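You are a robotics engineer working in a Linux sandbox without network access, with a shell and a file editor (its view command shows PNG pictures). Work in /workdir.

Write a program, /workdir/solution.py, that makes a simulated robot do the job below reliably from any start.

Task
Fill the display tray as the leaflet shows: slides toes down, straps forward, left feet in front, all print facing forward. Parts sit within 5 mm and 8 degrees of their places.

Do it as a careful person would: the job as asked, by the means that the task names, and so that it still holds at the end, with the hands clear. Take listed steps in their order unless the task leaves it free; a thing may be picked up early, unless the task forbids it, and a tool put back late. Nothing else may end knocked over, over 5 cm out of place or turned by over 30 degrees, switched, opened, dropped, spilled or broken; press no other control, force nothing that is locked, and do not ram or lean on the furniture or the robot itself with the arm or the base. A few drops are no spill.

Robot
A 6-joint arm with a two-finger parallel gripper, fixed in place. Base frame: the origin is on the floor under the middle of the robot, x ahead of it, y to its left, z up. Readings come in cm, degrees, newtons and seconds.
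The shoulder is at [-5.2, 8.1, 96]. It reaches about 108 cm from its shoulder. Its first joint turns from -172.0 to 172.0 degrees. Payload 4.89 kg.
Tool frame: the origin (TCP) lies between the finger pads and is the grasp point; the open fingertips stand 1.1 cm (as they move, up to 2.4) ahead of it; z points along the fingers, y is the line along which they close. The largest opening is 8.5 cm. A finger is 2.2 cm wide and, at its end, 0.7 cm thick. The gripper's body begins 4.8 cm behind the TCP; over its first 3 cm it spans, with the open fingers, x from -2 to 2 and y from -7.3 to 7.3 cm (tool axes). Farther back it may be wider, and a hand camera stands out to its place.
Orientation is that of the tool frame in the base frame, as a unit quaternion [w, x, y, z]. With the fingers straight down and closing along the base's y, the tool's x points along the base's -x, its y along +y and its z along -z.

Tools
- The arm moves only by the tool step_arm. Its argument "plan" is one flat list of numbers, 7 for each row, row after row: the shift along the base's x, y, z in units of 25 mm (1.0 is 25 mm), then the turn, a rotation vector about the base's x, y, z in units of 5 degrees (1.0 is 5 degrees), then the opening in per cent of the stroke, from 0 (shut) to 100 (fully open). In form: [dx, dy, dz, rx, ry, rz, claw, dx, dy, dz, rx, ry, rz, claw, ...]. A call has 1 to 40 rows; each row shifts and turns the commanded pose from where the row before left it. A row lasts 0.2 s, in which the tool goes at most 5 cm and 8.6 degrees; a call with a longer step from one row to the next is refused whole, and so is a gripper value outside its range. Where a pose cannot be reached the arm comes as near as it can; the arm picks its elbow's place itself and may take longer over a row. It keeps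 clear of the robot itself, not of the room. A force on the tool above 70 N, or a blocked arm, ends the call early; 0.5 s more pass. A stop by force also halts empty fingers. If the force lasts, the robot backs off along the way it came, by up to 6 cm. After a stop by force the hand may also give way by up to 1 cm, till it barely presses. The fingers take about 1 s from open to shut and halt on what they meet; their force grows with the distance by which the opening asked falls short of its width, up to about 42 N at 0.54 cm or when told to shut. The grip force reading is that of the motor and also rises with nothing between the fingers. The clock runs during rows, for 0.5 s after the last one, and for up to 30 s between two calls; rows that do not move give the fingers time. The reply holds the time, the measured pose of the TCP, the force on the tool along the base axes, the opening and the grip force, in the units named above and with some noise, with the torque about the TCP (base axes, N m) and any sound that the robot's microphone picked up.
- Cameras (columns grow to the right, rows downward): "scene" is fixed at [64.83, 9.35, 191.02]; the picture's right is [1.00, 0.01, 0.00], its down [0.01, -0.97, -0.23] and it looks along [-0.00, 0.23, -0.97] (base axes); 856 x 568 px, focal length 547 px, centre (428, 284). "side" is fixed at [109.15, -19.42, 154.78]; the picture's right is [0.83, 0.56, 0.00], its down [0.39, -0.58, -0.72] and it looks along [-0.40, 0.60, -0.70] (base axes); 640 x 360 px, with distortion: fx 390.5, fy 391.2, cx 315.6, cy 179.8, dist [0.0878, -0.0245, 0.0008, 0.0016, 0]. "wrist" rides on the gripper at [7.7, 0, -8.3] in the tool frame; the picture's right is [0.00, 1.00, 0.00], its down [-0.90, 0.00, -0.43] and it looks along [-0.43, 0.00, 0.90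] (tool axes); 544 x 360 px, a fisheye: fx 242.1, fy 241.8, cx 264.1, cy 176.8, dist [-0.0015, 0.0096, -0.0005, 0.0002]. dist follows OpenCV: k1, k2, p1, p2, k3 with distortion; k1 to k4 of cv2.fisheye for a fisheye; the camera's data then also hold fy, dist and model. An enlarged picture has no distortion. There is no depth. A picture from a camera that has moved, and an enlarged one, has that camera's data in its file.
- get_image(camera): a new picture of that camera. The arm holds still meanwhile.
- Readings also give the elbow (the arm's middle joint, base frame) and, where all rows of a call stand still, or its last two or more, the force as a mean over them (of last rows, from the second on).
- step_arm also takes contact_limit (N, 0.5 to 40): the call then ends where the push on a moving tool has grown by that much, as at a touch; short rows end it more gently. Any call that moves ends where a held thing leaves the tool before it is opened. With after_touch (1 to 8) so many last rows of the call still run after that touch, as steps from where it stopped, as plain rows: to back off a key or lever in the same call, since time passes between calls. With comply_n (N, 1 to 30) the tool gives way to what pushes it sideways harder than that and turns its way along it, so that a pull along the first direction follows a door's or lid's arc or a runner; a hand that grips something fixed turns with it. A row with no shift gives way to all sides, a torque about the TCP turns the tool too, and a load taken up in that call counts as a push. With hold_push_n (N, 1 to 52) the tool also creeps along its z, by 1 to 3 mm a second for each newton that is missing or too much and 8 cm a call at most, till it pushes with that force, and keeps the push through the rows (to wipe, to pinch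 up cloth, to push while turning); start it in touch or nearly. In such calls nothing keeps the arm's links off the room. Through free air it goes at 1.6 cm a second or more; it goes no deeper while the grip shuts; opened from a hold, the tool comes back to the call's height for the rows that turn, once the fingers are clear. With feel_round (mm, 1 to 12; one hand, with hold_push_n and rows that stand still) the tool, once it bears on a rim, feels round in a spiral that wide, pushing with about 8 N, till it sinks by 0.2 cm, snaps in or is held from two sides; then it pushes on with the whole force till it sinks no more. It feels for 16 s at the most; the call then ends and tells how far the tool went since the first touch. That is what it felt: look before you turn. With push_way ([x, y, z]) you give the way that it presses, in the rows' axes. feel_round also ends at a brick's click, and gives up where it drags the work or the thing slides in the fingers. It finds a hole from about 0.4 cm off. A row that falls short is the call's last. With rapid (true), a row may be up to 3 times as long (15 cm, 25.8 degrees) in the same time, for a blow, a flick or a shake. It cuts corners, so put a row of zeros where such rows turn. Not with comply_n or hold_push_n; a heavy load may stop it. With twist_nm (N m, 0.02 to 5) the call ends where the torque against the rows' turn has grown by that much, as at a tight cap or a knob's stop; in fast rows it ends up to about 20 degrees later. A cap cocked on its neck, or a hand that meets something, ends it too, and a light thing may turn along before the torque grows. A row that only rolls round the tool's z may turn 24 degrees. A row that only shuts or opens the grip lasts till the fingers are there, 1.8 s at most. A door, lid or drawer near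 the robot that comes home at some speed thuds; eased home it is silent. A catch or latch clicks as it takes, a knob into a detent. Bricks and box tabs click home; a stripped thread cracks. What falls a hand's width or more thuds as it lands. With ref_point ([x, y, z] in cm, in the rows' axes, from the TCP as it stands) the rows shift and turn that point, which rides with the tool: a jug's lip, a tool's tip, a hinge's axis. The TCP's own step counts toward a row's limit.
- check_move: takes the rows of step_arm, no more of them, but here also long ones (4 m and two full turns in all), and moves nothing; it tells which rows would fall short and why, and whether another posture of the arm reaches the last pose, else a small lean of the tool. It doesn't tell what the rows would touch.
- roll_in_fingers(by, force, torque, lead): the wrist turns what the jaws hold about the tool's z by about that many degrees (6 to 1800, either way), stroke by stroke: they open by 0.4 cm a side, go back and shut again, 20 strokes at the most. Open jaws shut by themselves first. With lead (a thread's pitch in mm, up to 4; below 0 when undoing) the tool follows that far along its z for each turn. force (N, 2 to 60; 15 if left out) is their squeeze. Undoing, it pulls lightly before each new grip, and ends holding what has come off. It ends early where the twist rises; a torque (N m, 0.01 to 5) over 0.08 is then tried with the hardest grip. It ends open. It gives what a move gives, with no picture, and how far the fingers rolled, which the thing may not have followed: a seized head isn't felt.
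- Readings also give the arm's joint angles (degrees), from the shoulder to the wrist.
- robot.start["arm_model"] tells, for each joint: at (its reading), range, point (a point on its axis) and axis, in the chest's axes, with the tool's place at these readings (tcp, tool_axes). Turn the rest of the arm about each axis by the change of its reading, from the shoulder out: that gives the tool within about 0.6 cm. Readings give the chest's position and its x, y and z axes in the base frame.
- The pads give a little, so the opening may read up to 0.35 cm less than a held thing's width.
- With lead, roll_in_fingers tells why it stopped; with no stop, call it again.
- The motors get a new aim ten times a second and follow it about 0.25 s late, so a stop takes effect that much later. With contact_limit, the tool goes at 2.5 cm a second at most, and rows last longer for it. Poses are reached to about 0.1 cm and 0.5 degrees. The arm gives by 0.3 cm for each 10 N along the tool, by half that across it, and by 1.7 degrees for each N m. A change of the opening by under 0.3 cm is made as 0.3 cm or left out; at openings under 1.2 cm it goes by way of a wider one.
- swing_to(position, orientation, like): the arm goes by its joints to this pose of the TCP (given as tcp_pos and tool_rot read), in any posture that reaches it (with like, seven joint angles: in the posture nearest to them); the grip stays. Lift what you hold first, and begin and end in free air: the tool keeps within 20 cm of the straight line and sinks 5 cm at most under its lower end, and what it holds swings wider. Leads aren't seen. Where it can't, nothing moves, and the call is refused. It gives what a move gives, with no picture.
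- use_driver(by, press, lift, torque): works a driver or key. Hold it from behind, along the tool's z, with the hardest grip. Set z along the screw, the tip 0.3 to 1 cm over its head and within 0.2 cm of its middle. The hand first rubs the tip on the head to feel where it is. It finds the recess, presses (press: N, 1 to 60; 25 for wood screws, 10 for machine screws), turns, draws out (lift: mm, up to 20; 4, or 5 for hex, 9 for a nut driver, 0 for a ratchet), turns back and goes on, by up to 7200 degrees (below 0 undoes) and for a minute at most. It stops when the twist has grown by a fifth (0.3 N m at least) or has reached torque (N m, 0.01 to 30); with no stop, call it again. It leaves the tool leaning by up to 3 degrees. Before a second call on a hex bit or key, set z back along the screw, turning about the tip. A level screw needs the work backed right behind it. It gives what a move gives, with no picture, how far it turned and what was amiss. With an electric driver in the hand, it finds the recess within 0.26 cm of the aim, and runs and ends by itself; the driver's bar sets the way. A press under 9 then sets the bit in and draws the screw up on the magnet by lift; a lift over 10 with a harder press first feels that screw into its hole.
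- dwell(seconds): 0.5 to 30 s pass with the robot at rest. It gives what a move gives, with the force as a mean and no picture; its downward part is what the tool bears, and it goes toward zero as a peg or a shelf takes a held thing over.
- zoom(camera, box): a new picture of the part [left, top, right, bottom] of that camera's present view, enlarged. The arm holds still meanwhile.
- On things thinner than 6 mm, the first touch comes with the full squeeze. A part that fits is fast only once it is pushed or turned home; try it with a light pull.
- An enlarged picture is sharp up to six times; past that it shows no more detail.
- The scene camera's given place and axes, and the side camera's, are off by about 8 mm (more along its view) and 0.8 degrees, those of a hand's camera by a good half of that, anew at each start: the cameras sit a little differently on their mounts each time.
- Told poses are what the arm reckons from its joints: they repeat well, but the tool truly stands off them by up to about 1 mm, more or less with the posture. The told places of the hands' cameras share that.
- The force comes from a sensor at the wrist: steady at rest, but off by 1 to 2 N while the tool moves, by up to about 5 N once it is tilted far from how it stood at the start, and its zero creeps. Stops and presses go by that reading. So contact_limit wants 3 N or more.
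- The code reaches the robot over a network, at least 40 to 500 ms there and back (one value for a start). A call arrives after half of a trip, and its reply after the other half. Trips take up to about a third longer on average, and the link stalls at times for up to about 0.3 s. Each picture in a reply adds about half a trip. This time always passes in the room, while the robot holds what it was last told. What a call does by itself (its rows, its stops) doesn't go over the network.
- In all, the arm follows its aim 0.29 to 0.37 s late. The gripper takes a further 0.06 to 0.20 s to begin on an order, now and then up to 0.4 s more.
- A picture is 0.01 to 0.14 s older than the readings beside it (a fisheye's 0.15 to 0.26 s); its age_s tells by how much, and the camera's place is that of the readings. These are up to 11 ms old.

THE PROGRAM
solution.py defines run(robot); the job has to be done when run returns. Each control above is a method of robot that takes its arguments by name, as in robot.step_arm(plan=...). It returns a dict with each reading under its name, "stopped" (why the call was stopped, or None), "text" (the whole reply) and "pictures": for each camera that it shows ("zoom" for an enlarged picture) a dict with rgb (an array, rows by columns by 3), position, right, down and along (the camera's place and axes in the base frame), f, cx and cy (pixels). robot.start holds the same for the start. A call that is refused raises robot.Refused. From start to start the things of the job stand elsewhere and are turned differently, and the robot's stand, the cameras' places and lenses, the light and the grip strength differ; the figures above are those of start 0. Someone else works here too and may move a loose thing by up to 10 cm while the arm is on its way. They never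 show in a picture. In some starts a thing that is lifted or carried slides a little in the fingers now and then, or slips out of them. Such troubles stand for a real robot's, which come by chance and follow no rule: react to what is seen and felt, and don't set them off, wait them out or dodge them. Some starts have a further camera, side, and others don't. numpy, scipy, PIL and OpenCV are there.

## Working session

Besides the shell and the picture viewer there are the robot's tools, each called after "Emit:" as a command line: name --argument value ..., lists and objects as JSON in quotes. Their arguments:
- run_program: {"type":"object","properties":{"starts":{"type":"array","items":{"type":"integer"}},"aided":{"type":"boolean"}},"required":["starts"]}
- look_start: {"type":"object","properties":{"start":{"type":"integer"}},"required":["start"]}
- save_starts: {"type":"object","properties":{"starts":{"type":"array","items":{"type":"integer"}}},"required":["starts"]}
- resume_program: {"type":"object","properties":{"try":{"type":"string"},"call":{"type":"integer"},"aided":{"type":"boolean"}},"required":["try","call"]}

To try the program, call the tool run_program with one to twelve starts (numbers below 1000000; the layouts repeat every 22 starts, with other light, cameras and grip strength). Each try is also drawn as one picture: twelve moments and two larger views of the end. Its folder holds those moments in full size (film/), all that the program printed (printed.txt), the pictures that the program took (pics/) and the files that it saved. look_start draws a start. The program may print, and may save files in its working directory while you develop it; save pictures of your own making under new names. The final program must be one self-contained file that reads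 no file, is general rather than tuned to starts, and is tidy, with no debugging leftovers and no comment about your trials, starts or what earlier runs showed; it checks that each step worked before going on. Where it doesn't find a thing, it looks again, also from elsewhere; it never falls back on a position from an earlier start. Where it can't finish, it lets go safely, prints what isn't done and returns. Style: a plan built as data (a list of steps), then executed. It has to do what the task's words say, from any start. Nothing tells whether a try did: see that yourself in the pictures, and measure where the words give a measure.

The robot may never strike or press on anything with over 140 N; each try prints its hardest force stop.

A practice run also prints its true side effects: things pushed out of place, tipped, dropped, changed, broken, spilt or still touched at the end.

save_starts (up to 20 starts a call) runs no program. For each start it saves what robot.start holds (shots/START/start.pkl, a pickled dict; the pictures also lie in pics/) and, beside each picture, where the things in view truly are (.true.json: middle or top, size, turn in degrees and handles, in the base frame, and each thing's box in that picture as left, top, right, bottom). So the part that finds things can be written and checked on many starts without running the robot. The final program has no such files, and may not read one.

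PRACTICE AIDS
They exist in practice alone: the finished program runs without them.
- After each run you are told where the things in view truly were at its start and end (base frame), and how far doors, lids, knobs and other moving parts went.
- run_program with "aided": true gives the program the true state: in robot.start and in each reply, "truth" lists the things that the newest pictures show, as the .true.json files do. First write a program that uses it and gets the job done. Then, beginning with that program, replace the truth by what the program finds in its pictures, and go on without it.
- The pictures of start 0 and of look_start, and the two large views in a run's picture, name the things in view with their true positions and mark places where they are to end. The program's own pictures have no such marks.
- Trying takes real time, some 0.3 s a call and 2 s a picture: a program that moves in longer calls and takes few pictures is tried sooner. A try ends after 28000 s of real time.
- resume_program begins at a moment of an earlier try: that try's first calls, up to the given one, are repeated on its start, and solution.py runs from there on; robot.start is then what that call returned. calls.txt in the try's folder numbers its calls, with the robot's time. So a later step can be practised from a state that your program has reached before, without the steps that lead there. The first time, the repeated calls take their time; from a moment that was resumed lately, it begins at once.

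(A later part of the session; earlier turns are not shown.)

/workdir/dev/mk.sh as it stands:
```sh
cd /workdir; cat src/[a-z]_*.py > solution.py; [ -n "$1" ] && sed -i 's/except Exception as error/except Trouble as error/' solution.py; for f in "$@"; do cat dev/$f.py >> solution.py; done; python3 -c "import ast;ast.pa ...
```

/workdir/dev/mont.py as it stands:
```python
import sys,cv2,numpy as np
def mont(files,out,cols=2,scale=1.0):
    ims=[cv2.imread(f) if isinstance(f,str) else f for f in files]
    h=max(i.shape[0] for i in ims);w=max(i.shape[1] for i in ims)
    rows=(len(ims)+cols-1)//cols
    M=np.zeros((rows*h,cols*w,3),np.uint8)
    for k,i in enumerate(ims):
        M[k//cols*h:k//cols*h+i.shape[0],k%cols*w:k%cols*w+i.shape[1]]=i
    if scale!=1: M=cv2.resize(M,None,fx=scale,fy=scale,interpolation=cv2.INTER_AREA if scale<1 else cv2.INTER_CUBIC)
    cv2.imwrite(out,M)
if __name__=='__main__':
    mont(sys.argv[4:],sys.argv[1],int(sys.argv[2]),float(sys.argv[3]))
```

Emit:
run_program --starts '[152,153,176,177,178,179,180,181,182,183]' --aided false

```text
start 152: the program ran to its end; ended at 1131 s after 520 calls; force stops 0; side effects: none; picture: runs/058_start152/film.png
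truly, at the start (base frame, cm): display tray middle [60.2, 52.9, 79.6], turned -41.0 degrees; long divider middle [50.7, 45.5, 79.2], turned -52.0 degrees; short divider middle [79.8, 17.8, 79.2], turned 67.0 degrees; short divider middle [83.1, 16.4, 79.2], turned 67.0 degrees; short divider middle [86.3, 15.1, 79.2], turned 67.0 degrees; pink left-foot toddler slide middle [37.3, 58.2, 76.4], turned -46.0 degrees; pink right-foot toddler slide middle [84.4, 35.6, 76.4], turned 129.0 degrees; pink size clip middle [46.5, 40.3, 77.1], turned -46.0 degrees; green left-foot toddler slide middle [65.0, 29.2, 76.4], turned -39.0 degrees; green right-foot toddler slide middle [50.5, 73.4, 76.4], turned -60.0 degrees; green size clip middle [38.9, 48.3, 77.1], turned -46.0 degrees; orange left-foot toddler slide middle [37.4, 86.2, 76.4], turned 121.0 degrees; orange right-foot toddler slide middle [77.4, 41.7, 76.4], turned -41.0 degrees; orange size clip middle [50.3, 36.3, 77.1], turned -46.0 degrees; purple left-foot toddler slide middle [71.7, 23.0, 76.4], turned 141.0 degrees; purple right-foot toddler slide middle [30.2, 62.9, 76.4], turned -41.0 degrees
truly, at the end (base frame, cm): display tray middle [60.6, 53.4, 79.6], turned -41.0 degrees; long divider middle [60.4, 53.1, 79.1], turned -41.0 degrees; short divider middle [55.3, 57.5, 79.1], turned 49.0 degrees; short divider middle [60.4, 53.2, 79.1], turned 49.0 degrees; short divider middle [65.6, 48.7, 79.1], turned 49.0 degrees; pink left-foot toddler slide middle [51.1, 57.8, 81.9], turned 139.0 degrees; pink right-foot toddler slide middle [54.7, 62.0, 81.9], turned 139.0 degrees; pink size clip middle [49.1, 55.5, 83.0], turned -41.0 degrees; green left-foot toddler slide middle [56.2, 53.4, 81.9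], turned 139.0 degrees; green right-foot toddler slide middle [60.0, 57.5, 81.9], turned 139.0 degrees; green size clip middle [54.2, 51.1, 83.0], turned -41.0 degrees; orange left-foot toddler slide middle [61.4, 48.9, 81.9], turned 139.0 degrees; orange right-foot toddler slide middle [64.8, 53.2, 81.9], turned 139.0 degrees; orange size clip middle [59.3, 46.7, 83.0], turned -41.0 degrees; purple left-foot toddler slide middle [66.4, 44.6, 81.9], turned 139.0 degrees; purple right-foot toddler slide middle [70.1, 48.6, 81.9], turned 139.0 degrees
The tray is filled.

start 153: the program ran to its end; ended at 1167 s after 512 calls; force stops 0; side effects: none; picture: runs/058_start153/film.png
truly, at the start (base frame, cm): display tray middle [47.7, 54.9, 79.6], turned -46.0 degrees; long divider middle [38.7, 47.3, 79.2], turned -46.0 degrees; short divider middle [63.8, 16.1, 79.2], turned 51.0 degrees; short divider middle [66.5, 13.9, 79.2], turned 51.0 degrees; short divider middle [69.2, 11.7, 79.2], turned 51.0 degrees; pink left-foot toddler slide middle [24.9, 59.9, 76.4], turned -39.0 degrees; pink right-foot toddler slide middle [76.1, 37.4, 76.4], turned 147.0 degrees; pink size clip middle [35.3, 42.6, 77.1], turned -46.0 degrees; green left-foot toddler slide middle [54.8, 34.8, 76.4], turned -46.0 degrees; green right-foot toddler slide middle [39.1, 86.0, 76.4], turned -44.0 degrees; green size clip middle [27.7, 50.5, 77.1], turned -46.0 degrees; orange left-foot toddler slide middle [15.6, 81.5, 76.4], turned 130.0 degrees; orange right-foot toddler slide middle [69.1, 45.3, 76.4], turned -45.0 degrees; orange size clip middle [39.1, 38.6, 77.1], turned -46.0 degrees; purple left-foot toddler slide middle [57.6, 25.7, 76.4], turned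 139.0 degrees; purple right-foot toddler slide middle [23.1, 72.0, 76.4], turned -45.0 degrees
truly, at the end (base frame, cm): display tray middle [48.1, 55.6, 79.6], turned -46.0 degrees; long divider middle [47.9, 55.4, 79.1], turned -46.0 degrees; short divider middle [43.2, 60.3, 79.1], turned 44.0 degrees; short divider middle [47.9, 55.4, 79.1], turned 44.0 degrees; short divider middle [52.6, 50.4, 79.1], turned 44.0 degrees; pink left-foot toddler slide middle [39.1, 60.8, 81.9], turned 134.0 degrees; pink right-foot toddler slide middle [43.1, 64.7, 81.9], turned 134.0 degrees; pink size clip middle [36.9, 58.7, 83.0], turned -46.0 degrees; green left-foot toddler slide middle [43.7, 56.0, 81.9], turned 134.0 degrees; green right-foot toddler slide middle [47.8, 59.6, 81.8], turned 134.0 degrees; green size clip middle [41.6, 53.8, 83.0], turned -46.0 degrees; orange left-foot toddler slide middle [48.3, 51.2, 81.9], turned 135.0 degrees; orange right-foot toddler slide middle [52.5, 54.8, 81.9], turned 134.0 degrees; orange size clip middle [46.1, 49.1, 83.0], turned -46.0 degrees; purple left-foot toddler slide middle [53.0, 46.3, 81.9], turned 134.0 degrees; purple right-foot toddler slide middle [57.2, 49.9, 81.9], turned 134.0 degrees
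The tray is filled.

start 176: the program ran to its end; ended at 1532 s after 595 calls; force stops 0; side effects: none; picture: runs/058_start176/film.png
truly, at the start (base frame, cm): display tray middle [60.0, 50.9, 79.6], turned -43.0 degrees; long divider middle [50.2, 44.6, 79.2], turned -38.0 degrees; short divider middle [83.5, 18.4, 79.2], turned 31.0 degrees; short divider middle [85.3, 15.4, 79.2], turned 31.0 degrees; short divider middle [87.1, 12.4, 79.2], turned 31.0 degrees; pink left-foot toddler slide middle [36.2, 56.3, 76.4], turned -45.0 degrees; pink right-foot toddler slide middle [91.7, 37.2, 76.4], turned 102.0 degrees; pink size clip middle [45.0, 38.9, 77.1], turned -45.0 degrees; green left-foot toddler slide middle [65.6, 27.9, 76.4], turned -46.0 degrees; green right-foot toddler slide middle [47.6, 83.7, 76.4], turned -33.0 degrees; green size clip middle [37.3, 46.7, 77.1], turned -45.0 degrees; orange left-foot toddler slide middle [32.2, 85.0, 76.4], turned 142.0 degrees; orange right-foot toddler slide middle [77.4, 40.1, 76.4], turned -50.0 degrees; orange size clip middle [48.9, 34.9, 77.1], turned -45.0 degrees; purple left-foot toddler slide middle [76.1, 25.2, 76.4], turned 134.0 degrees; purple right-foot toddler slide middle [30.3, 63.4, 76.4], turned -50.0 degrees
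truly, at the end (base frame, cm): display tray middle [60.3, 51.8, 79.6], turned -46.0 degrees; long divider middle [60.0, 51.7, 79.1], turned -46.0 degrees; short divider middle [55.3, 56.5, 79.1], turned 44.0 degrees; short divider middle [60.0, 51.7, 79.1], turned 43.0 degrees; short divider middle [64.7, 46.8, 79.1], turned 43.0 degrees; pink left-foot toddler slide middle [51.1, 57.2, 81.9], turned 134.0 degrees; pink right-foot toddler slide middle [55.2, 61.0, 81.9], turned 134.0 degrees; pink size clip middle [48.9, 55.1, 83.0], turned -46.0 degrees; green left-foot toddler slide middle [55.8, 52.4, 81.9], turned 134.0 degrees; green right-foot toddler slide middle [59.9, 56.1, 81.9], turned 134.0 degrees; green size clip middle [53.7, 50.2, 83.0], turned -46.0 degrees; orange left-foot toddler slide middle [60.4, 47.3, 81.9], turned 134.0 degrees; orange right-foot toddler slide middle [64.7, 51.1, 81.9], turned 134.0 degrees; orange size clip middle [58.3, 45.3, 83.0], turned -46.0 degrees; purple left-foot toddler slide middle [65.2, 42.5, 81.9], turned 134.0 degrees; purple right-foot toddler slide middle [69.3, 46.3, 81.9], turned 134.0 degrees
The tray is filled.

start 177: the program ran to its end; ended at 1356 s after 518 calls; force stops 0; side effects: none; picture: runs/058_start177/film.png
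truly, at the start (base frame, cm): display tray middle [55.4, 55.3, 79.6], turned -40.0 degrees; long divider middle [47.4, 47.1, 79.2], turned -42.0 degrees; short divider middle [80.2, 26.5, 79.2], turned 35.0 degrees; short divider middle [82.3, 23.7, 79.2], turned 35.0 degrees; short divider middle [84.3, 20.8, 79.2], turned 35.0 degrees; pink left-foot toddler slide middle [31.5, 58.6, 76.4], turned -42.0 degrees; pink right-foot toddler slide middle [80.7, 39.0, 76.4], turned 141.0 degrees; pink size clip middle [42.2, 41.6, 77.1], turned -49.0 degrees; green left-foot toddler slide middle [61.4, 31.1, 76.4], turned -44.0 degrees; green right-foot toddler slide middle [52.2, 84.3, 76.4], turned -37.0 degrees; green size clip middle [34.9, 49.9, 77.1], turned -49.0 degrees; orange left-foot toddler slide middle [32.7, 84.6, 76.4], turned 123.0 degrees; orange right-foot toddler slide middle [74.2, 44.5, 76.4], turned -43.0 degrees; orange size clip middle [45.8, 37.5, 77.1], turned -49.0 degrees; purple left-foot toddler slide middle [68.6, 26.2, 76.4], turned 136.0 degrees; purple right-foot toddler slide middle [25.0, 66.2, 76.4], turned -47.0 degrees
truly, at the end (base frame, cm): display tray middle [55.9, 55.7, 79.6], turned -39.0 degrees; long divider middle [55.7, 55.5, 79.1], turned -39.0 degrees; short divider middle [50.4, 59.8, 79.1], turned 51.0 degrees; short divider middle [55.7, 55.5, 79.1], turned 51.0 degrees; short divider middle [60.9, 51.2, 79.1], turned 51.0 degrees; pink left-foot toddler slide middle [46.2, 60.0, 81.9], turned 141.0 degrees; pink right-foot toddler slide middle [49.9, 64.2, 81.9], turned 140.0 degrees; pink size clip middle [44.3, 57.6, 83.0], turned -39.0 degrees; green left-foot toddler slide middle [51.4, 55.7, 81.9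], turned 141.0 degrees; green right-foot toddler slide middle [55.1, 59.8, 81.9], turned 140.0 degrees; green size clip middle [49.5, 53.3, 83.0], turned -39.0 degrees; orange left-foot toddler slide middle [56.6, 51.4, 81.9], turned 141.0 degrees; orange right-foot toddler slide middle [60.2, 55.6, 81.9], turned 140.0 degrees; orange size clip middle [54.8, 48.9, 83.0], turned -39.0 degrees; purple left-foot toddler slide middle [61.9, 47.1, 81.9], turned 141.0 degrees; purple right-foot toddler slide middle [65.5, 51.3, 81.9], turned 140.0 degrees
The tray is filled.

start 178: the program ran to its end; ended at 1310 s after 515 calls; force stops 0; side effects: none; picture: runs/058_start178/film.png
truly, at the start (base frame, cm): display tray middle [46.4, 65.9, 79.6], turned -41.0 degrees; long divider middle [37.2, 57.6, 79.2], turned -46.0 degrees; short divider middle [76.1, 38.2, 79.2], turned 52.0 degrees; short divider middle [78.9, 36.0, 79.2], turned 52.0 degrees; short divider middle [81.7, 33.9, 79.2], turned 52.0 degrees; pink left-foot toddler slide middle [22.2, 71.9, 76.4], turned -50.0 degrees; pink right-foot toddler slide middle [74.3, 49.3, 76.4], turned 127.0 degrees; pink size clip middle [31.6, 53.2, 77.1], turned -50.0 degrees; green left-foot toddler slide middle [51.4, 44.0, 76.4], turned -45.0 degrees; green right-foot toddler slide middle [32.2, 88.7, 76.4], turned -68.0 degrees; green size clip middle [24.6, 61.6, 77.1], turned -50.0 degrees; orange left-foot toddler slide middle [19.0, 96.3, 76.4], turned 113.0 degrees; orange right-foot toddler slide middle [64.5, 56.7, 76.4], turned -42.0 degrees; orange size clip middle [35.2, 49.0, 77.1], turned -50.0 degrees; purple left-foot toddler slide middle [60.9, 36.8, 76.4], turned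 128.0 degrees; purple right-foot toddler slide middle [16.3, 78.3, 76.4], turned -45.0 degrees
truly, at the end (base frame, cm): display tray middle [47.3, 67.0, 79.6], turned -42.0 degrees; long divider middle [47.0, 66.8, 79.1], turned -42.0 degrees; short divider middle [42.0, 71.3, 79.1], turned 48.0 degrees; short divider middle [47.0, 66.8, 79.1], turned 48.0 degrees; short divider middle [52.0, 62.2, 79.1], turned 48.0 degrees; pink left-foot toddler slide middle [37.5, 71.4, 81.8], turned 138.0 degrees; pink right-foot toddler slide middle [41.5, 75.8, 81.9], turned 138.0 degrees; pink size clip middle [35.7, 69.4, 83.3], turned -42.0 degrees; green left-foot toddler slide middle [42.8, 67.2, 81.9], turned 138.0 degrees; green right-foot toddler slide middle [46.6, 71.2, 81.9], turned 138.0 degrees; green size clip middle [40.9, 64.8, 83.0], turned -42.0 degrees; orange left-foot toddler slide middle [47.8, 62.7, 81.9], turned 138.0 degrees; orange right-foot toddler slide middle [51.6, 66.6, 81.9], turned 138.0 degrees; orange size clip middle [45.8, 60.3, 83.0], turned -42.0 degrees; purple left-foot toddler slide middle [52.8, 58.1, 81.9], turned 138.0 degrees; purple right-foot toddler slide middle [56.8, 61.9, 81.9], turned 138.0 degrees
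The tray is filled.

start 179: the program ran to its end; ended at 1103 s after 514 calls; force stops 0; side effects: none; picture: runs/058_start179/film.png
truly, at the start (base frame, cm): display tray middle [54.1, 61.0, 79.6], turned -46.0 degrees; long divider middle [45.0, 48.5, 79.2], turned -49.0 degrees; short divider middle [74.8, 23.1, 79.2], turned 26.0 degrees; short divider middle [76.4, 20.0, 79.2], turned 26.0 degrees; short divider middle [77.9, 16.8, 79.2], turned 26.0 degrees; pink left-foot toddler slide middle [30.8, 66.0, 76.4], turned -46.0 degrees; pink right-foot toddler slide middle [81.0, 38.6, 76.4], turned 127.0 degrees; pink size clip middle [38.4, 45.3, 77.1], turned -48.0 degrees; green left-foot toddler slide middle [59.3, 36.4, 76.4], turned -49.0 degrees; green right-foot toddler slide middle [44.0, 89.2, 76.4], turned -42.0 degrees; green size clip middle [31.1, 53.5, 77.1], turned -48.0 degrees; orange left-foot toddler slide middle [23.6, 86.8, 76.4], turned 160.0 degrees; orange right-foot toddler slide middle [72.5, 48.7, 76.4], turned -54.0 degrees; orange size clip middle [42.1, 41.2, 77.1], turned -48.0 degrees; purple left-foot toddler slide middle [65.1, 26.7, 76.4], turned 124.0 degrees; purple right-foot toddler slide middle [27.8, 75.3, 76.4], turned -39.0 degrees
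truly, at the end (base frame, cm): display tray middle [54.6, 61.6, 79.6], turned -48.0 degrees; long divider middle [54.4, 61.4, 79.1], turned -48.0 degrees; short divider middle [49.8, 66.4, 79.1], turned 42.0 degrees; short divider middle [54.4, 61.4, 79.1], turned 42.0 degrees; short divider middle [59.0, 56.3, 79.1], turned 42.0 degrees; pink left-foot toddler slide middle [45.7, 67.1, 81.9], turned 132.0 degrees; pink right-foot toddler slide middle [49.7, 71.0, 81.9], turned 132.0 degrees; pink size clip middle [43.4, 65.1, 83.0], turned -48.0 degrees; green left-foot toddler slide middle [50.1, 62.1, 81.8], turned 132.0 degrees; green right-foot toddler slide middle [54.3, 65.9, 81.9], turned 132.0 degrees; green size clip middle [48.0, 60.1, 83.0], turned -48.0 degrees; orange left-foot toddler slide middle [54.7, 57.2, 81.9], turned 132.0 degrees; orange right-foot toddler slide middle [58.8, 60.9, 81.9], turned 132.0 degrees; orange size clip middle [52.5, 55.2, 83.0], turned -48.0 degrees; purple left-foot toddler slide middle [59.2, 52.3, 81.9], turned 132.0 degrees; purple right-foot toddler slide middle [63.6, 55.8, 81.9], turned 132.0 degrees
The tray is filled.

start 180: the program ran to its end; ended at 2279 s after 857 calls; force stops 0; side effects: none; picture: runs/058_start180/film.png
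truly, at the start (base frame, cm): display tray middle [46.2, 66.6, 79.6], turned -45.0 degrees; long divider middle [40.4, 58.8, 79.2], turned -45.0 degrees; short divider middle [73.5, 39.1, 79.2], turned 25.0 degrees; short divider middle [74.9, 35.9, 79.2], turned 25.0 degrees; short divider middle [76.4, 32.7, 79.2], turned 25.0 degrees; pink left-foot toddler slide middle [25.1, 72.9, 76.4], turned -39.0 degrees; pink right-foot toddler slide middle [69.6, 48.5, 76.4], turned 126.0 degrees; pink size clip middle [34.6, 54.3, 77.1], turned -43.0 degrees; green left-foot toddler slide middle [49.6, 41.3, 76.4], turned -46.0 degrees; green right-foot toddler slide middle [33.0, 93.3, 76.4], turned -49.0 degrees; green size clip middle [26.5, 61.7, 77.1], turned -43.0 degrees; orange left-foot toddler slide middle [17.3, 95.4, 76.4], turned 131.0 degrees; orange right-foot toddler slide middle [63.1, 55.9, 76.4], turned -48.0 degrees; orange size clip middle [38.6, 50.5, 77.1], turned -43.0 degrees; purple left-foot toddler slide middle [56.2, 35.8, 76.4], turned 142.0 degrees; purple right-foot toddler slide middle [18.1, 79.3, 76.4], turned -53.0 degrees
truly, at the end (base frame, cm): display tray middle [46.3, 66.7, 79.6], turned -45.0 degrees; long divider middle [46.1, 66.5, 79.1], turned -45.0 degrees; short divider middle [41.2, 71.3, 79.1], turned 45.0 degrees; short divider middle [46.1, 66.5, 79.1], turned 45.0 degrees; short divider middle [50.8, 61.7, 79.1], turned 45.0 degrees; pink left-foot toddler slide middle [37.0, 71.8, 81.8], turned 135.0 degrees; pink right-foot toddler slide middle [40.9, 75.7, 81.8], turned 135.0 degrees; pink size clip middle [34.6, 54.3, 77.1], turned -43.0 degrees; green left-foot toddler slide middle [41.7, 67.2, 81.9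], turned 135.0 degrees; green right-foot toddler slide middle [45.8, 70.8, 81.8], turned 135.0 degrees; green size clip middle [26.5, 61.7, 77.1], turned -43.0 degrees; orange left-foot toddler slide middle [46.7, 62.3, 81.9], turned 135.0 degrees; orange right-foot toddler slide middle [50.6, 66.1, 81.9], turned 135.0 degrees; orange size clip middle [38.6, 50.5, 77.1], turned -43.0 degrees; purple left-foot toddler slide middle [51.4, 57.5, 81.9], turned 135.0 degrees; purple right-foot toddler slide middle [55.6, 61.2, 81.9], turned 135.0 degrees
Stopped (pink clip: it is not to be found). Not done: size clips, header, star, look over the tray, put right what has shifted.

start 181: the program ran to its end; ended at 1176 s after 519 calls; force stops 0; side effects: none; picture: runs/058_start181/film.png
truly, at the start (base frame, cm): display tray middle [47.7, 54.5, 79.6], turned -47.0 degrees; long divider middle [39.9, 46.5, 79.2], turned -51.0 degrees; short divider middle [74.1, 25.0, 79.2], turned 18.0 degrees; short divider middle [75.2, 21.7, 79.2], turned 18.0 degrees; short divider middle [76.3, 18.4, 79.2], turned 18.0 degrees; pink left-foot toddler slide middle [26.1, 60.7, 76.4], turned -44.0 degrees; pink right-foot toddler slide middle [73.4, 37.7, 76.4], turned 134.0 degrees; pink size clip middle [35.5, 41.6, 77.1], turned -44.0 degrees; green left-foot toddler slide middle [54.4, 31.8, 76.4], turned -49.0 degrees; green right-foot toddler slide middle [38.6, 80.9, 76.4], turned -36.0 degrees; green size clip middle [27.6, 49.3, 77.1], turned -44.0 degrees; orange left-foot toddler slide middle [17.6, 78.5, 76.4], turned 139.0 degrees; orange right-foot toddler slide middle [65.9, 44.0, 76.4], turned -48.0 degrees; orange size clip middle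 [39.4, 37.8, 77.1], turned -44.0 degrees; purple left-foot toddler slide middle [60.8, 25.2, 76.4], turned 140.0 degrees; purple right-foot toddler slide middle [18.6, 64.5, 76.4], turned -47.0 degrees
truly, at the end (base frame, cm): display tray middle [48.2, 55.2, 79.6], turned -48.0 degrees; long divider middle [48.0, 55.0, 79.1], turned -48.0 degrees; short divider middle [43.5, 60.0, 79.1], turned 42.0 degrees; short divider middle [48.0, 55.0, 79.2], turned 42.0 degrees; short divider middle [52.6, 49.9, 79.1], turned 42.0 degrees; pink left-foot toddler slide middle [39.3, 60.8, 81.9], turned 132.0 degrees; pink right-foot toddler slide middle [43.5, 64.4, 81.9], turned 132.0 degrees; pink size clip middle [37.1, 58.7, 83.0], turned -48.0 degrees; green left-foot toddler slide middle [43.8, 55.8, 81.9], turned 132.0 degrees; green right-foot toddler slide middle [47.9, 59.5, 81.9], turned 132.0 degrees; green size clip middle [41.6, 53.7, 83.0], turned -48.0 degrees; orange left-foot toddler slide middle [48.3, 50.8, 81.9], turned 132.0 degrees; orange right-foot toddler slide middle [52.4, 54.6, 81.9], turned 132.0 degrees; orange size clip middle [46.1, 48.7, 83.0], turned -48.0 degrees; purple left-foot toddler slide middle [52.9, 45.7, 81.9], turned 132.0 degrees; purple right-foot toddler slide middle [57.1, 49.4, 81.9], turned 132.0 degrees
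The tray is filled.

start 182: the program ran to its end; ended at 1461 s after 622 calls; force stops 0; side effects: none; picture: runs/058_start182/film.png
truly, at the start (base frame, cm): display tray middle [57.3, 70.8, 79.6], turned -51.0 degrees; long divider middle [46.6, 60.2, 79.2], turned -49.0 degrees; short divider middle [75.1, 33.6, 79.2], turned 24.0 degrees; short divider middle [76.5, 30.4, 79.2], turned 24.0 degrees; short divider middle [77.9, 27.2, 79.2], turned 24.0 degrees; pink left-foot toddler slide middle [34.2, 74.6, 76.4], turned -45.0 degrees; pink right-foot toddler slide middle [82.7, 49.9, 76.4], turned 130.0 degrees; pink size clip middle [43.0, 53.6, 77.1], turned -45.0 degrees; green left-foot toddler slide middle [61.5, 45.9, 76.4], turned -49.0 degrees; green right-foot toddler slide middle [42.5, 93.8, 76.4], turned -62.0 degrees; green size clip middle [35.3, 61.4, 77.1], turned -45.0 degrees; orange left-foot toddler slide middle [20.9, 90.1, 76.4], turned 118.0 degrees; orange right-foot toddler slide middle [75.5, 57.4, 76.4], turned -26.0 degrees; orange size clip middle [46.9, 49.7, 77.1], turned -45.0 degrees; purple left-foot toddler slide middle [66.3, 38.7, 76.4], turned 137.0 degrees; purple right-foot toddler slide middle [27.3, 80.9, 76.4], turned -45.0 degrees
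truly, at the end (base frame, cm): display tray middle [54.7, 66.3, 79.6], turned -51.0 degrees; long divider middle [54.5, 66.1, 79.1], turned -51.0 degrees; short divider middle [50.2, 71.4, 79.1], turned 39.0 degrees; short divider middle [54.5, 66.1, 79.1], turned 39.0 degrees; short divider middle [58.8, 60.8, 79.1], turned 38.0 degrees; pink left-foot toddler slide middle [46.2, 72.3, 81.9], turned 129.0 degrees; pink right-foot toddler slide middle [50.4, 75.9, 81.9], turned 129.0 degrees; pink size clip middle [43.7, 70.5, 83.0], turned -51.0 degrees; green left-foot toddler slide middle [50.4, 67.1, 81.9], turned 129.0 degrees; green right-foot toddler slide middle [54.8, 70.5, 81.9], turned 129.0 degrees; green size clip middle [48.2, 65.0, 83.0], turned -51.0 degrees; orange left-foot toddler slide middle [54.6, 61.9, 81.9], turned 129.0 degrees; orange right-foot toddler slide middle [58.9, 65.4, 81.9], turned 129.0 degrees; orange size clip middle [52.2, 60.0, 83.0], turned -51.0 degrees; purple left-foot toddler slide middle [58.7, 56.8, 81.9], turned 129.0 degrees; purple right-foot toddler slide middle [63.4, 59.9, 81.9], turned 129.0 degrees
The tray is filled.

start 183: the program ran to its end; ended at 1341 s after 571 calls; force stops 0; side effects: none; picture: runs/058_start183/film.png
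truly, at the start (base frame, cm): display tray middle [64.5, 63.9, 79.6], turned -48.0 degrees; long divider middle [55.8, 55.0, 79.2], turned -56.0 degrees; short divider middle [83.1, 27.5, 79.2], turned 44.0 degrees; short divider middle [85.5, 25.0, 79.2], turned 44.0 degrees; short divider middle [88.0, 22.5, 79.2], turned 44.0 degrees; pink left-foot toddler slide middle [38.2, 65.7, 76.4], turned -44.0 degrees; pink right-foot toddler slide middle [90.7, 41.9, 76.4], turned 116.0 degrees; pink size clip middle [48.9, 50.0, 77.1], turned -48.0 degrees; green left-foot toddler slide middle [67.7, 40.0, 76.4], turned -47.0 degrees; green right-foot toddler slide middle [54.1, 90.6, 76.4], turned -22.0 degrees; green size clip middle [41.6, 58.2, 77.1], turned -48.0 degrees; orange left-foot toddler slide middle [37.9, 93.0, 76.4], turned 159.0 degrees; orange right-foot toddler slide middle [81.4, 50.9, 76.4], turned -47.0 degrees; orange size clip middle [52.6, 45.9, 77.1], turned -48.0 degrees; purple left-foot toddler slide middle [74.6, 30.2, 76.4], turned 144.0 degrees; purple right-foot toddler slide middle [35.7, 75.8, 76.4], turned -44.0 degrees
truly, at the end (base frame, cm): display tray middle [60.0, 60.6, 79.6], turned -47.0 degrees; long divider middle [59.8, 60.4, 79.1], turned -47.0 degrees; short divider middle [55.1, 65.4, 79.1], turned 43.0 degrees; short divider middle [59.7, 60.4, 79.1], turned 43.0 degrees; short divider middle [64.4, 55.4, 79.1], turned 43.0 degrees; pink left-foot toddler slide middle [51.0, 66.0, 81.9], turned 133.0 degrees; pink right-foot toddler slide middle [55.1, 69.7, 81.9], turned 133.0 degrees; pink size clip middle [48.8, 63.9, 83.0], turned -47.0 degrees; green left-foot toddler slide middle [55.6, 61.1, 81.9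], turned 133.0 degrees; green right-foot toddler slide middle [59.7, 64.8, 81.9], turned 133.0 degrees; green size clip middle [53.4, 58.9, 83.0], turned -47.0 degrees; orange left-foot toddler slide middle [60.0, 56.2, 81.8], turned 133.0 degrees; orange right-foot toddler slide middle [64.4, 59.8, 81.9], turned 133.0 degrees; orange size clip middle [57.9, 54.1, 83.0], turned -47.0 degrees; purple left-foot toddler slide middle [64.8, 51.2, 81.9], turned 133.0 degrees; purple right-foot toddler slide middle [69.0, 54.8, 81.9], turned 133.0 degrees
The tray is filled.
```

View /workdir/runs/058_start180/film.png

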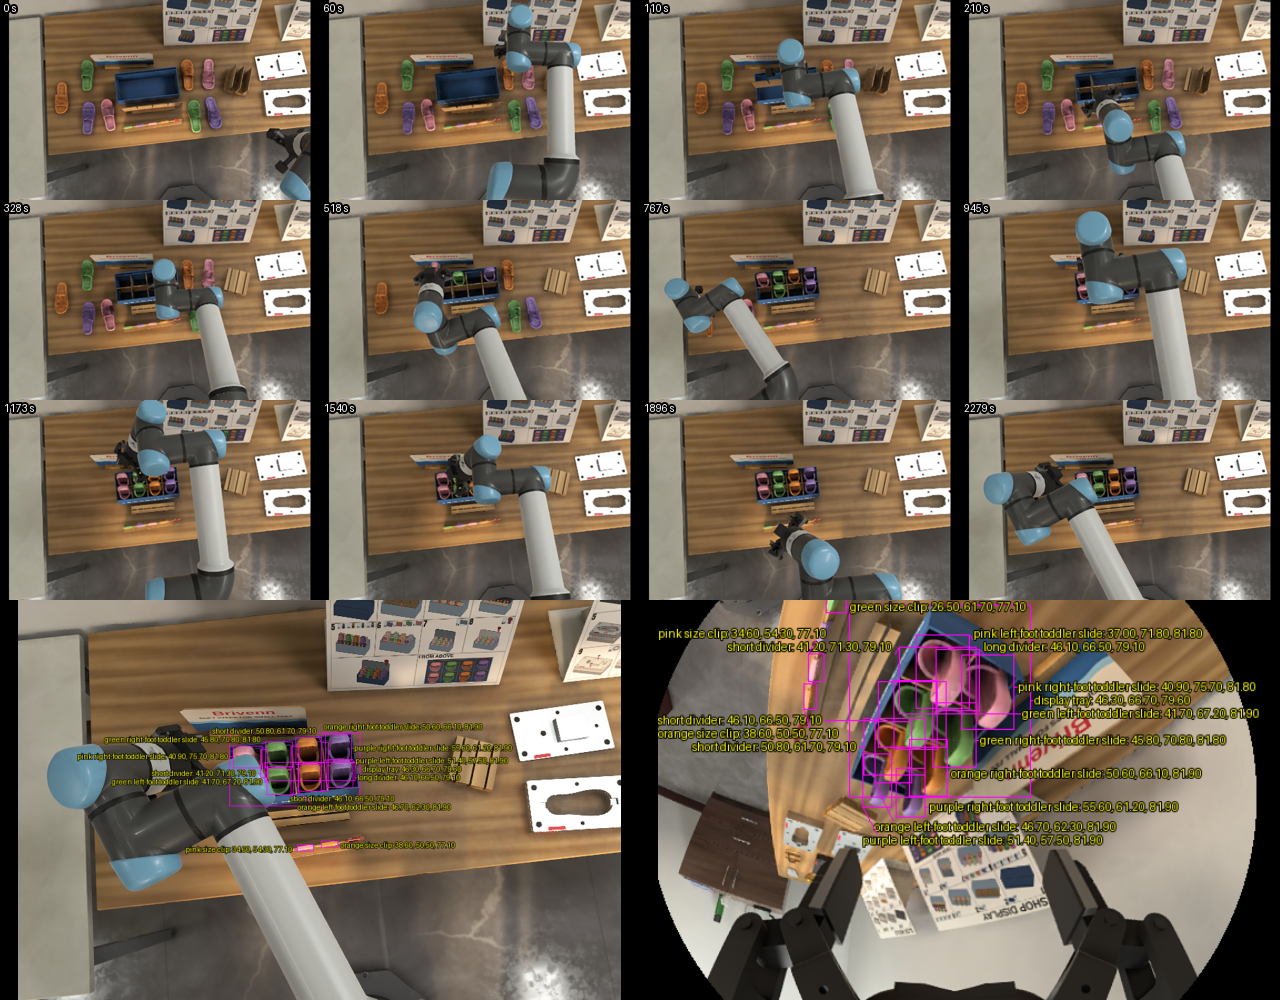

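```bash
cd /workdir && ls runs/058_start180 runs/058_start180/film; ls runs/058_start180/pics | wc -l; ls runs/058_start180/pics | head -20; head -30 runs/058_start180/calls.txt; cat dev/rv.py; cat dev/wrap.py; ls dev
```

```text
runs/058_start180:
calls.txt
film
film.png
pics
printed.txt
solution.py

runs/058_start180/film:
00_0s.png
01_60s.png
02_110s.png
03_210s.png
04_328s.png
05_518s.png
06_767s.png
07_945s.png
08_1173s.png
09_1540s.png
10_1896s.png
11_2279s.png
694
000_scene.json
000_scene.png
000_side.json
000_side.png
000_wrist.json
000_wrist.png
001_zoom.json
001_zoom.png
003_zoom.json
003_zoom.png
006_zoom.json
006_zoom.png
009_zoom.json
009_zoom.png
011_zoom.json
011_zoom.png
014_zoom.json
014_zoom.png
017_zoom.json
017_zoom.png
1 0.2 s zoom
2 4.8 s step_arm
3 5.0 s zoom
4 7.8 s step_arm
5 8.1 s zoom
6 10.4 s step_arm
7 10.7 s zoom
8 14.9 s step_arm
9 15.1 s zoom
10 18.5 s step_arm
11 18.7 s zoom
12 26.1 s step_arm
13 26.4 s zoom
14 30.7 s step_arm
15 31.0 s zoom
16 34.0 s step_arm
17 34.2 s zoom
18 37.1 s step_arm
19 37.3 s zoom
20 48.1 s step_arm
21 48.4 s zoom
22 50.4 s step_arm
23 50.7 s zoom
24 52.6 s step_arm
25 52.8 s zoom
26 55.3 s step_arm
27 55.6 s zoom
28 60.1 s step_arm
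29 60.4 s zoom
30 63.1 s step_arm
# usage: rv.py RUN START cols scale crop k k k ...   (views, with the overlays of the last fit using them)
exec(open('/workdir/dev/lib.py').read())
import pickle
from mont import mont
def load(run,start):
    d=f'/workdir/runs/{int(run):03d}_start{start}'
    D=pickle.load(open(d+'/dev.pkl','rb')); fs=sorted(glob.glob(d+'/pics/*_zoom.png'),key=lambda f:int(f.split('/')[-1].split('_')[0]))
    fs=fs[len(fs)-len(D['views']):]
    cam=Camera(*D['cam'][:2]); sc=Camera(*D['cam'][2:])
    def view(k):
        m=D['views'][k]; pic=dict(m['pic'],rgb=cv2.imread(fs[k])[...,::-1])
        v=View(pic,sc) if m['tool'] is None else View(pic,cam,m['tool'],m['gap']); v.m=m; return v
    return D,view
if __name__=='__main__':
    run,start,cols,sc,crop=sys.argv[1:6]; D,view=load(run,start); ims=[]
    for a in sys.argv[6:]:
        plain=a.endswith('p'); k=int(a.rstrip('p')); v=view(k); items=[]; last={}
        for f in D['fits']:
            if k in f['views']: last[f['who']]=f
        for f in ([] if plain else last.values()):
            items.append((lambda eye,f=f:f['marks'][f['views'].index(k)],v.tool@f['pose'] if f['held'] else f['pose']))
        im=show(v,items,float(sc),int(crop) if items else None); cv2.putText(im,f"{k} n{v.m['n']}",(5,20),0,0.6,(0,255,255),2); ims.append(im)
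    mont(ims,'/workdir/v/a.png',int(cols))


# ---- development logging
import pickle as _pk, sys as _sys, time as _tm, traceback as _tb
np.set_printoptions(suppress=True,linewidth=220,precision=2)
_LOG=open('log.txt','w'); _ST=dict(n=0,views=[],truth={},job=None,clock=0,fits=[],rel=None,sits=[])
def _p(*a): print(f"[{_ST['n']} {_ST['clock']:.0f}s]",*a,file=_LOG,flush=True)
def _d(a,b): d=inv(b)@a; return np.r_[at(d),rotation_vector(d)].round(2)
def _who(k=2):
    f=_sys._getframe(k); out=[]
    while f and len(out)<2:
        if f.f_code.co_name not in ('g','fit','scan','<genexpr>','<listcomp>','_tinit','<lambda>','_vinit'): out.append(f.f_code.co_name)
        f=f.f_back
    return '<'.join(out)
def _truth(T):
    j=_ST['job']; H=j and j.held
    for t in T or []:
        v=np.r_[t['centre'],t['yaw'],t['tilt']]; nm=t['name']
        if H and norm(v[:3]-apply(H.pose,H.bounds.mean((0,1))))<2.5 and ((H.colour or 'divider') in nm):
            if _ST['rel'] is None or _ST['rel'][0] is not H: _ST['rel']=(H,None)
            rel=np.r_[apply(inv(j.arm.pose),v[:3]),v[4]-np.degrees(np.arccos(np.clip(H.pose[2,2],-1,1)))]
            if _ST['rel'][1] is not None and (norm(rel[:3]-_ST['rel'][1][:3])>.22): _p('   SLIP',H.name,_ST['rel'][1],rel)
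            _ST['rel']=(H,rel); _p('   held',nm[:12],'centre err',apply(inv(H.pose),v[:3])-(H.bounds.max((0,1))+H.bounds.min((0,1)))/2,'tilt err',round(rel[3]))
            _ST['truth'].pop(nm,None); continue
        if 'short' in nm: continue
        o=_ST['truth'].get(nm)
        ch=o is not None and (norm(v[:3]-o[:3])>.25 or abs(v[3:]-o[3:]).max()>2)
        if ch: _p('   MOVED' if norm(v[:3]-o[:3])>1.5 else '   truth',nm[:14],v,'from',o)
        if o is None or ch: _ST['truth'][nm]=v
    if not H: _ST['rel']=None
class _Robot:
    def __init__(s,r): s._r=r; s.start=r.start; s.Refused=r.Refused
    def __getattr__(s,n):
        def f(**k):
            r=getattr(s._r,n)(**k); _ST['n']+=1; _ST['clock']=r.get('clock',_ST['clock'])
            if r.get('stopped'): _p('   STOP',r['stopped'][11:15],'touch' if 'changed by as' in r['stopped'] else r['stopped'][15:80],r.get('wrist_force'),'w',r['width'])
            if n=='step_arm' and not r.get('stopped') and ('short' in r['text'] or 'reach' in r['text']): _p('   SHORT',r['text'][:400].replace('\n',' '))
            if 'leant' in r['text']: _p('   LEANT',[l for l in r['text'].split('\n') if 'leant' in l])
            if n=='zoom': _ST['tr']=r.get('truth'); _truth(r.get('truth'))
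            return r
        return f
_vi=View.__init__
def _vinit(s,picture,camera,tool=None,gap=None):
    _vi(s,picture,camera,tool,gap); s.k=len(_ST['views'])
    _ST['views'].append(dict(n=_ST['n'],pic={k:v for k,v in picture.items() if k!='rgb'},tool=tool,gap=gap,truth=_ST.get('tr'),who=_who(3),tray=None if _ST['job'] is None else _ST['job'].tray.pose))
View.__init__=_vinit
_fit=fit
def fit(views,cues,pose,spread,*a,**k):
    r=_fit(views,cues,pose,spread,*a,**k); _p('  fit',_who(),[v.k for v in views],_d(r[0],pose),round(r[1],2))
    _ST['fits'].append(dict(who=_who(),n=_ST['n'],part=_ST.get('part'),share=r[1],views=[v.k for v in views],start=pose,pose=r[0],held=k.get('held',False),marks=[cues(at(inv(inv(v.pose)@(v.tool@r[0] if k.get('held') else r[0])))) for v in views])); return r
_scan=scan
def scan(*a,**k):
    r=_scan(*a,**k); _p('  scan',_who(),a[1][0][0],[(round(s,2),at(p)[:2].round(1).tolist(),round(yaw_of(p))) for s,p in r]); return r
def _trace(cls,name,show):
    f=getattr(cls,name)
    def g(s,*a,**k):
        r=f(s,*a,**k); t=show(s,a,r)
        if t!='': _p(' ',name,_who(),t)
        return r
    g.__name__=name; setattr(cls,name,g)
_trace(Cell,'lower',lambda s,a,r:f'left {r:.2f} off {_d(s.arm.pose,a[-1])} F {s.arm.force} w {s.arm.width}')
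_trace(Arm,'grip',lambda s,a,r:f'{a[0]:.1f} -> {r}')
_trace(Slide,'choose_hold',lambda s,a,r:f'heel {HEEL_HOLDS.index(r[0])}' if r[1] is None else f'carry {CARRY_HOLDS.index(r[0])} room {s.room(r[0],s.pose):.1f} to {_d(r[1],s.cell.tray.pose)[[0,1,5]]}')
def _sat(s,a,r):
    T=[t for t in _ST.get('tr') or [] if norm(np.array(t['centre'])-apply(s.pose,(s.bounds.max((0,1))+s.bounds.min((0,1)))/2))<1.5 and (s.colour or 'divider') in t['name']]
    c=apply(inv(s.cell.tray.pose),np.array(T[0]['centre'])) if T else None
    return f"{s.name} {r} err {_d(s.pose,s.target)} true {c} {T and (round(T[0]['yaw']-yaw_of(s.cell.tray.pose)),T[0]['tilt'])}"
_trace(Part,'sits',_sat)
_ji=Job.__init__
def _jinit(s,robot): _ji(s,robot); _ST['job']=s
Job.__init__=_jinit
_ti=Trouble.__init__
def _tinit(s,*a): _ti(s,*a); _p('TROUBLE',a,_who())
Trouble.__init__=_tinit
def _save():
    j=_ST['job']; ix=lambda b: None if b is None else -1 if b is j.arm else j.things.index(b)
    _pk.dump(dict(things=[(ix(t.base),t.local) for t in j.things],flags=[{k:getattr(t,k) for k in ('astray','done','home','ready') if hasattr(t,k)} for t in j.things],cam=(j.wrist.error,j.wrist.gain),overview=[v.k for v in j.overview],gap=j.arm.gap),open(f'state_{_ST["n"]:04d}.pkl','wb'))
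_ip=Part.advance
def _ipart(part):
    if _ST.get('part')!=part.name: _p('STEP',part.name); _ST['part']=part.name
    _save(); return _ip(part)
Part.advance=_ipart
def _terr(s):
    c=apply(s.pose,s.middle); key=s.name.replace(' slide','-foot').replace(' clip',' size').split()[-2:]
    T=[t for v in _ST['views'][-4:] for t in v['truth'] or [] if all(k in t['name'] for k in key)]
    t=min(T,key=lambda t:norm(t['centre']-c)) if T else None
    return f"at {apply(inv(s.tray.pose),c).round(1)} tilt {np.degrees(np.arccos(np.clip(s.pose[2,2],-1,1))):.0f} true {t and t['tilt']} err {t and apply(inv(s.pose),t['centre'])-s.middle}"
_trace(Part,'hunt',lambda s,a,r:_terr(s))
_trace(Part,'best_hold',lambda s,a,r:f"cost {r[0].cost:.2f} gap {r[0].gap:.1f} tip {at(r[0].pose@shift(z=2.4)).round(1)} way {r[0].pose[:3,2].round(2)} world {r[1][:3,2].round(2)} room {s.cell.room(r[1],r[0].gap,s):.1f}")
_trace(Part,'seize_seated',lambda s,a,r:'mend'); _trace(Slide,'push_back',lambda s,a,r:'mend')
_trace(Part,'rest',lambda s,a,r:f"{apply(inv(s.tray.pose),at(r)).round(1)} z {r[:3,2].round(2)}")
_trace(Arm,'load',lambda s,a,r:f'{r:.2f} w {s.width}')
_trace(Card,'held_side',lambda s,a,r:r)
_trace(Card,'sight_standing',lambda s,a,r:f'{r:.2f} true {[apply(inv(a[0]),np.array(t["centre"]))[:2].round(2) for t in _ST["tr"] or [] if "divider" in t["name"] and norm(t["centre"][:2]-at(a[0])[:2])<4]}')
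_trace(Part,'judge',lambda s,a,r:f"{s.name} {s.done} {_d(r[0],s.target)} {r[1]:.2f}" if 'review' in _who(3) else '')
_run=run
def run(robot):
    t0=_tm.process_time()
    try: _run(_Robot(robot))
    except Exception: _p(_tb.format_exc()); print(_tb.format_exc()[-160:])
    _T=_ST.get('tr') or []
    _P=[tpose for t in _T if 'tray' in t['name'] for tpose in [shift(*t['centre'][:2],TABLE)@turn(Z,t['yaw'])]]
    if _P:
        _E=[(t['name'].replace('-foot toddler slide','')[:12],*(apply(inv(_P[0]),t['centre'])[:2]-(COLUMNS[t['name'].split()[0]],2.46 if 'right' in t['name'] else -3.11)).round(2).tolist(),t['tilt']) for t in _T if 'slide' in t['name']]
        _p('FINAL',' '.join(f'{x:+.1f}{y:+.1f}/{k}' for n,x,y,k in _E))
    _p('END cpu',round(_tm.process_time()-t0),'rss',__import__('resource').getrusage(0).ru_maxrss//1000); j=_ST['job']
    _pk.dump(dict(views=_ST['views'],fits=_ST['fits'],cam=(j.wrist.error,j.wrist.gain,j.overhead.error,j.overhead.gain),things=[(getattr(t,'name',None),t.pose) for t in j.things]),open('dev.pkl','wb'))
arm2.py
base.py
bh.py
camp.sh
campA.py
campB.py
clut.py
col.py
col2.py
col3.py
collect.py
collect2.py
cv.sh
d1.py
d2.py
d3.py
d_card.py
d_head.py
d_mom.py
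d_pry.py
drop.py
drops.py
ds.py
e1.py
ev.sh
fit0.py
he5.npy
he_1.npy
he_12.npy
he_16.npy
he_2.npy
he_3.npy
he_5.npy
he_6.npy
he_7.npy
he_9.npy
held.py
hl.py
holds.py
hull.npy
hunt1.py
hunt2.py
hv.py
jam1.py
jb.py
lay.pkl
lib.py
mk.sh
mkm.py
mkres.py
mont.py
rv.py
smoke.py
st.py
strap1.py
sub.py
t1.py
t10.py
t11.py
t12.py
t13.py
t2.py
t20.py
t21.py
t22.py
t23.py
t24.py
t25.py
t26.py
t3.py
t30.py
t31.py
t32.py
t33.py
t34.py
t4.py
t5.py
t6.py
t7.py
t8.py
t9.py
tx.pkl
unused.py
wrap.py
zm.py
```

```bash
cd /workdir && sh dev/mk.sh wrap && cat dev/ev.sh dev/cv.sh dev/jb.py
```

```text
# usage: ev.sh RUN [pattern]
for r in runs/$(printf %03d $1)_start*; do echo "== $r"; grep -E "${2:-TROUBLE|LEANT|sight_st|MOVED|STOP.*(tool|force|block)|\]   sits.*False|\]   hunt|\]   best_hold| mend$|FINAL|\]   rest|INJECT|held_side|\]   judge.*False|END|Error}" $r/log.txt | sed 's/advance<_ipart//; s/take<advance//; s/rescue<advance//' | cut -c1-190; done
# usage: cv.sh RUN [starts] : digest of a campaign
cd /workdir; R=$(printf %03d $1); shift
for r in runs/${R}_start*; do s=${r##*start}; [ $# -gt 0 ] && ! echo " $* " | grep -q " $s " && continue
echo "== $s $(tail -1 $r/printed.txt | cut -c1-70)"; grep -E "STEP|TROUBLE|\]   hunt|\]   best_hold|held_side|MOVED disp| mend$|STOP row  ?[0-9]+: the held|Error|shove" $r/log.txt | grep -vE "not in the fingers|did not get through" | sed -E 's/[a-z_]+<[a-z_]+//; s/ [0-9]+s\]//; s/ err \[.*//; s/ way \[[^]]*\]//; s/ world \[[^]]*\]//; s/: the held thing.*/ DROP/; s/TROUBLE \(.(.*).,\)/!\1/; s/ +/ /g; s/best_hold cost/BH/; s/held_side/side/; s/STEP/\n/; s/ short divider//; s/the fingers met something on their way to it/met/' | tr '\n' ' ' | cut -c1-${W:-700}; echo; done
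exec(open('/workdir/dev/rv.py').read().split("if __name__")[0])
class FakeRobot:
    start=dict(tool_rot=[0,0,1,0],tcp_pos=[19,41,108],width=8.5,wrist_force=[0,0,0],stopped=None)
def job_at(run,st,n=None):
    d=f'/workdir/runs/{run:03d}_start{st}'
    f=f'{d}/state_{n:04d}.pkl' if n else sorted(glob.glob(d+'/state_*'))[0]
    S=pickle.load(open(f,'rb')); j=Job(FakeRobot()); D,view=load(run,st)
    for t,(b,l),fl in zip(j.things,S['things'],S['flags']): t.base=None if b is None else j.arm if b==-1 else j.things[b]; t.local=l; t.__dict__.update(fl)
    j.overview=[view(k) for k in S['overview']]; j.D,j.view=D,view
    return j
```

Emit:
run_program --starts '[180]' --aided true

```text
start 180: the program ran to its end; ended at 825 s after 337 calls; force stops 0; side effects: none; picture: runs/059_start180/film.png
truly, at the start (base frame, cm): display tray middle [46.2, 66.6, 79.6], turned -45.0 degrees; long divider middle [40.4, 58.8, 79.2], turned -45.0 degrees; short divider middle [73.5, 39.1, 79.2], turned 25.0 degrees; short divider middle [74.9, 35.9, 79.2], turned 25.0 degrees; short divider middle [76.4, 32.7, 79.2], turned 25.0 degrees; pink left-foot toddler slide middle [25.1, 72.9, 76.4], turned -39.0 degrees; pink right-foot toddler slide middle [69.6, 48.5, 76.4], turned 126.0 degrees; pink size clip middle [34.6, 54.3, 77.1], turned -43.0 degrees; green left-foot toddler slide middle [49.6, 41.3, 76.4], turned -46.0 degrees; green right-foot toddler slide middle [33.0, 93.3, 76.4], turned -49.0 degrees; green size clip middle [26.5, 61.7, 77.1], turned -43.0 degrees; orange left-foot toddler slide middle [17.3, 95.4, 76.4], turned 131.0 degrees; orange right-foot toddler slide middle [63.1, 55.9, 76.4], turned -48.0 degrees; orange size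 clip middle [38.6, 50.5, 77.1], turned -43.0 degrees; purple left-foot toddler slide middle [56.2, 35.8, 76.4], turned 142.0 degrees; purple right-foot toddler slide middle [18.1, 79.3, 76.4], turned -53.0 degrees
truly, at the end (base frame, cm): display tray middle [46.2, 66.6, 79.6], turned -45.0 degrees; long divider middle [45.9, 66.4, 79.1], turned -44.0 degrees; short divider middle [41.0, 71.1, 79.1], turned 45.0 degrees; short divider middle [45.9, 66.3, 79.1], turned 45.0 degrees; short divider middle [50.8, 61.6, 79.1], turned 46.0 degrees; pink left-foot toddler slide middle [25.1, 72.9, 76.4], turned -39.0 degrees; pink right-foot toddler slide middle [69.6, 48.5, 76.4], turned 126.0 degrees; pink size clip middle [34.6, 54.3, 77.1], turned -43.0 degrees; green left-foot toddler slide middle [49.6, 41.3, 76.4], turned -46.0 degrees; green right-foot toddler slide middle [38.3, 101.6, 76.4], turned -54.0 degrees; green size clip middle [26.5, 61.7, 77.1], turned -43.0 degrees; orange left-foot toddler slide middle [17.3, 95.4, 76.4], turned 131.0 degrees; orange right-foot toddler slide middle [63.1, 55.9, 76.4], turned -48.0 degrees; orange size clip middle [38.6, 50.5, 77.1], turned -43.0 degrees; purple left-foot toddler slide middle [56.2, 35.8, 76.4], turned 142.0 degrees; purple right-foot toddler slide middle [18.1, 79.3, 76.4], turned -53.0 degrees
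Stopped (green right slide: the hand has no room to take it). Not done: right feet in the back row, left feet in the front row, size clips, header, star, look over the tray, put right what has shifted.
```

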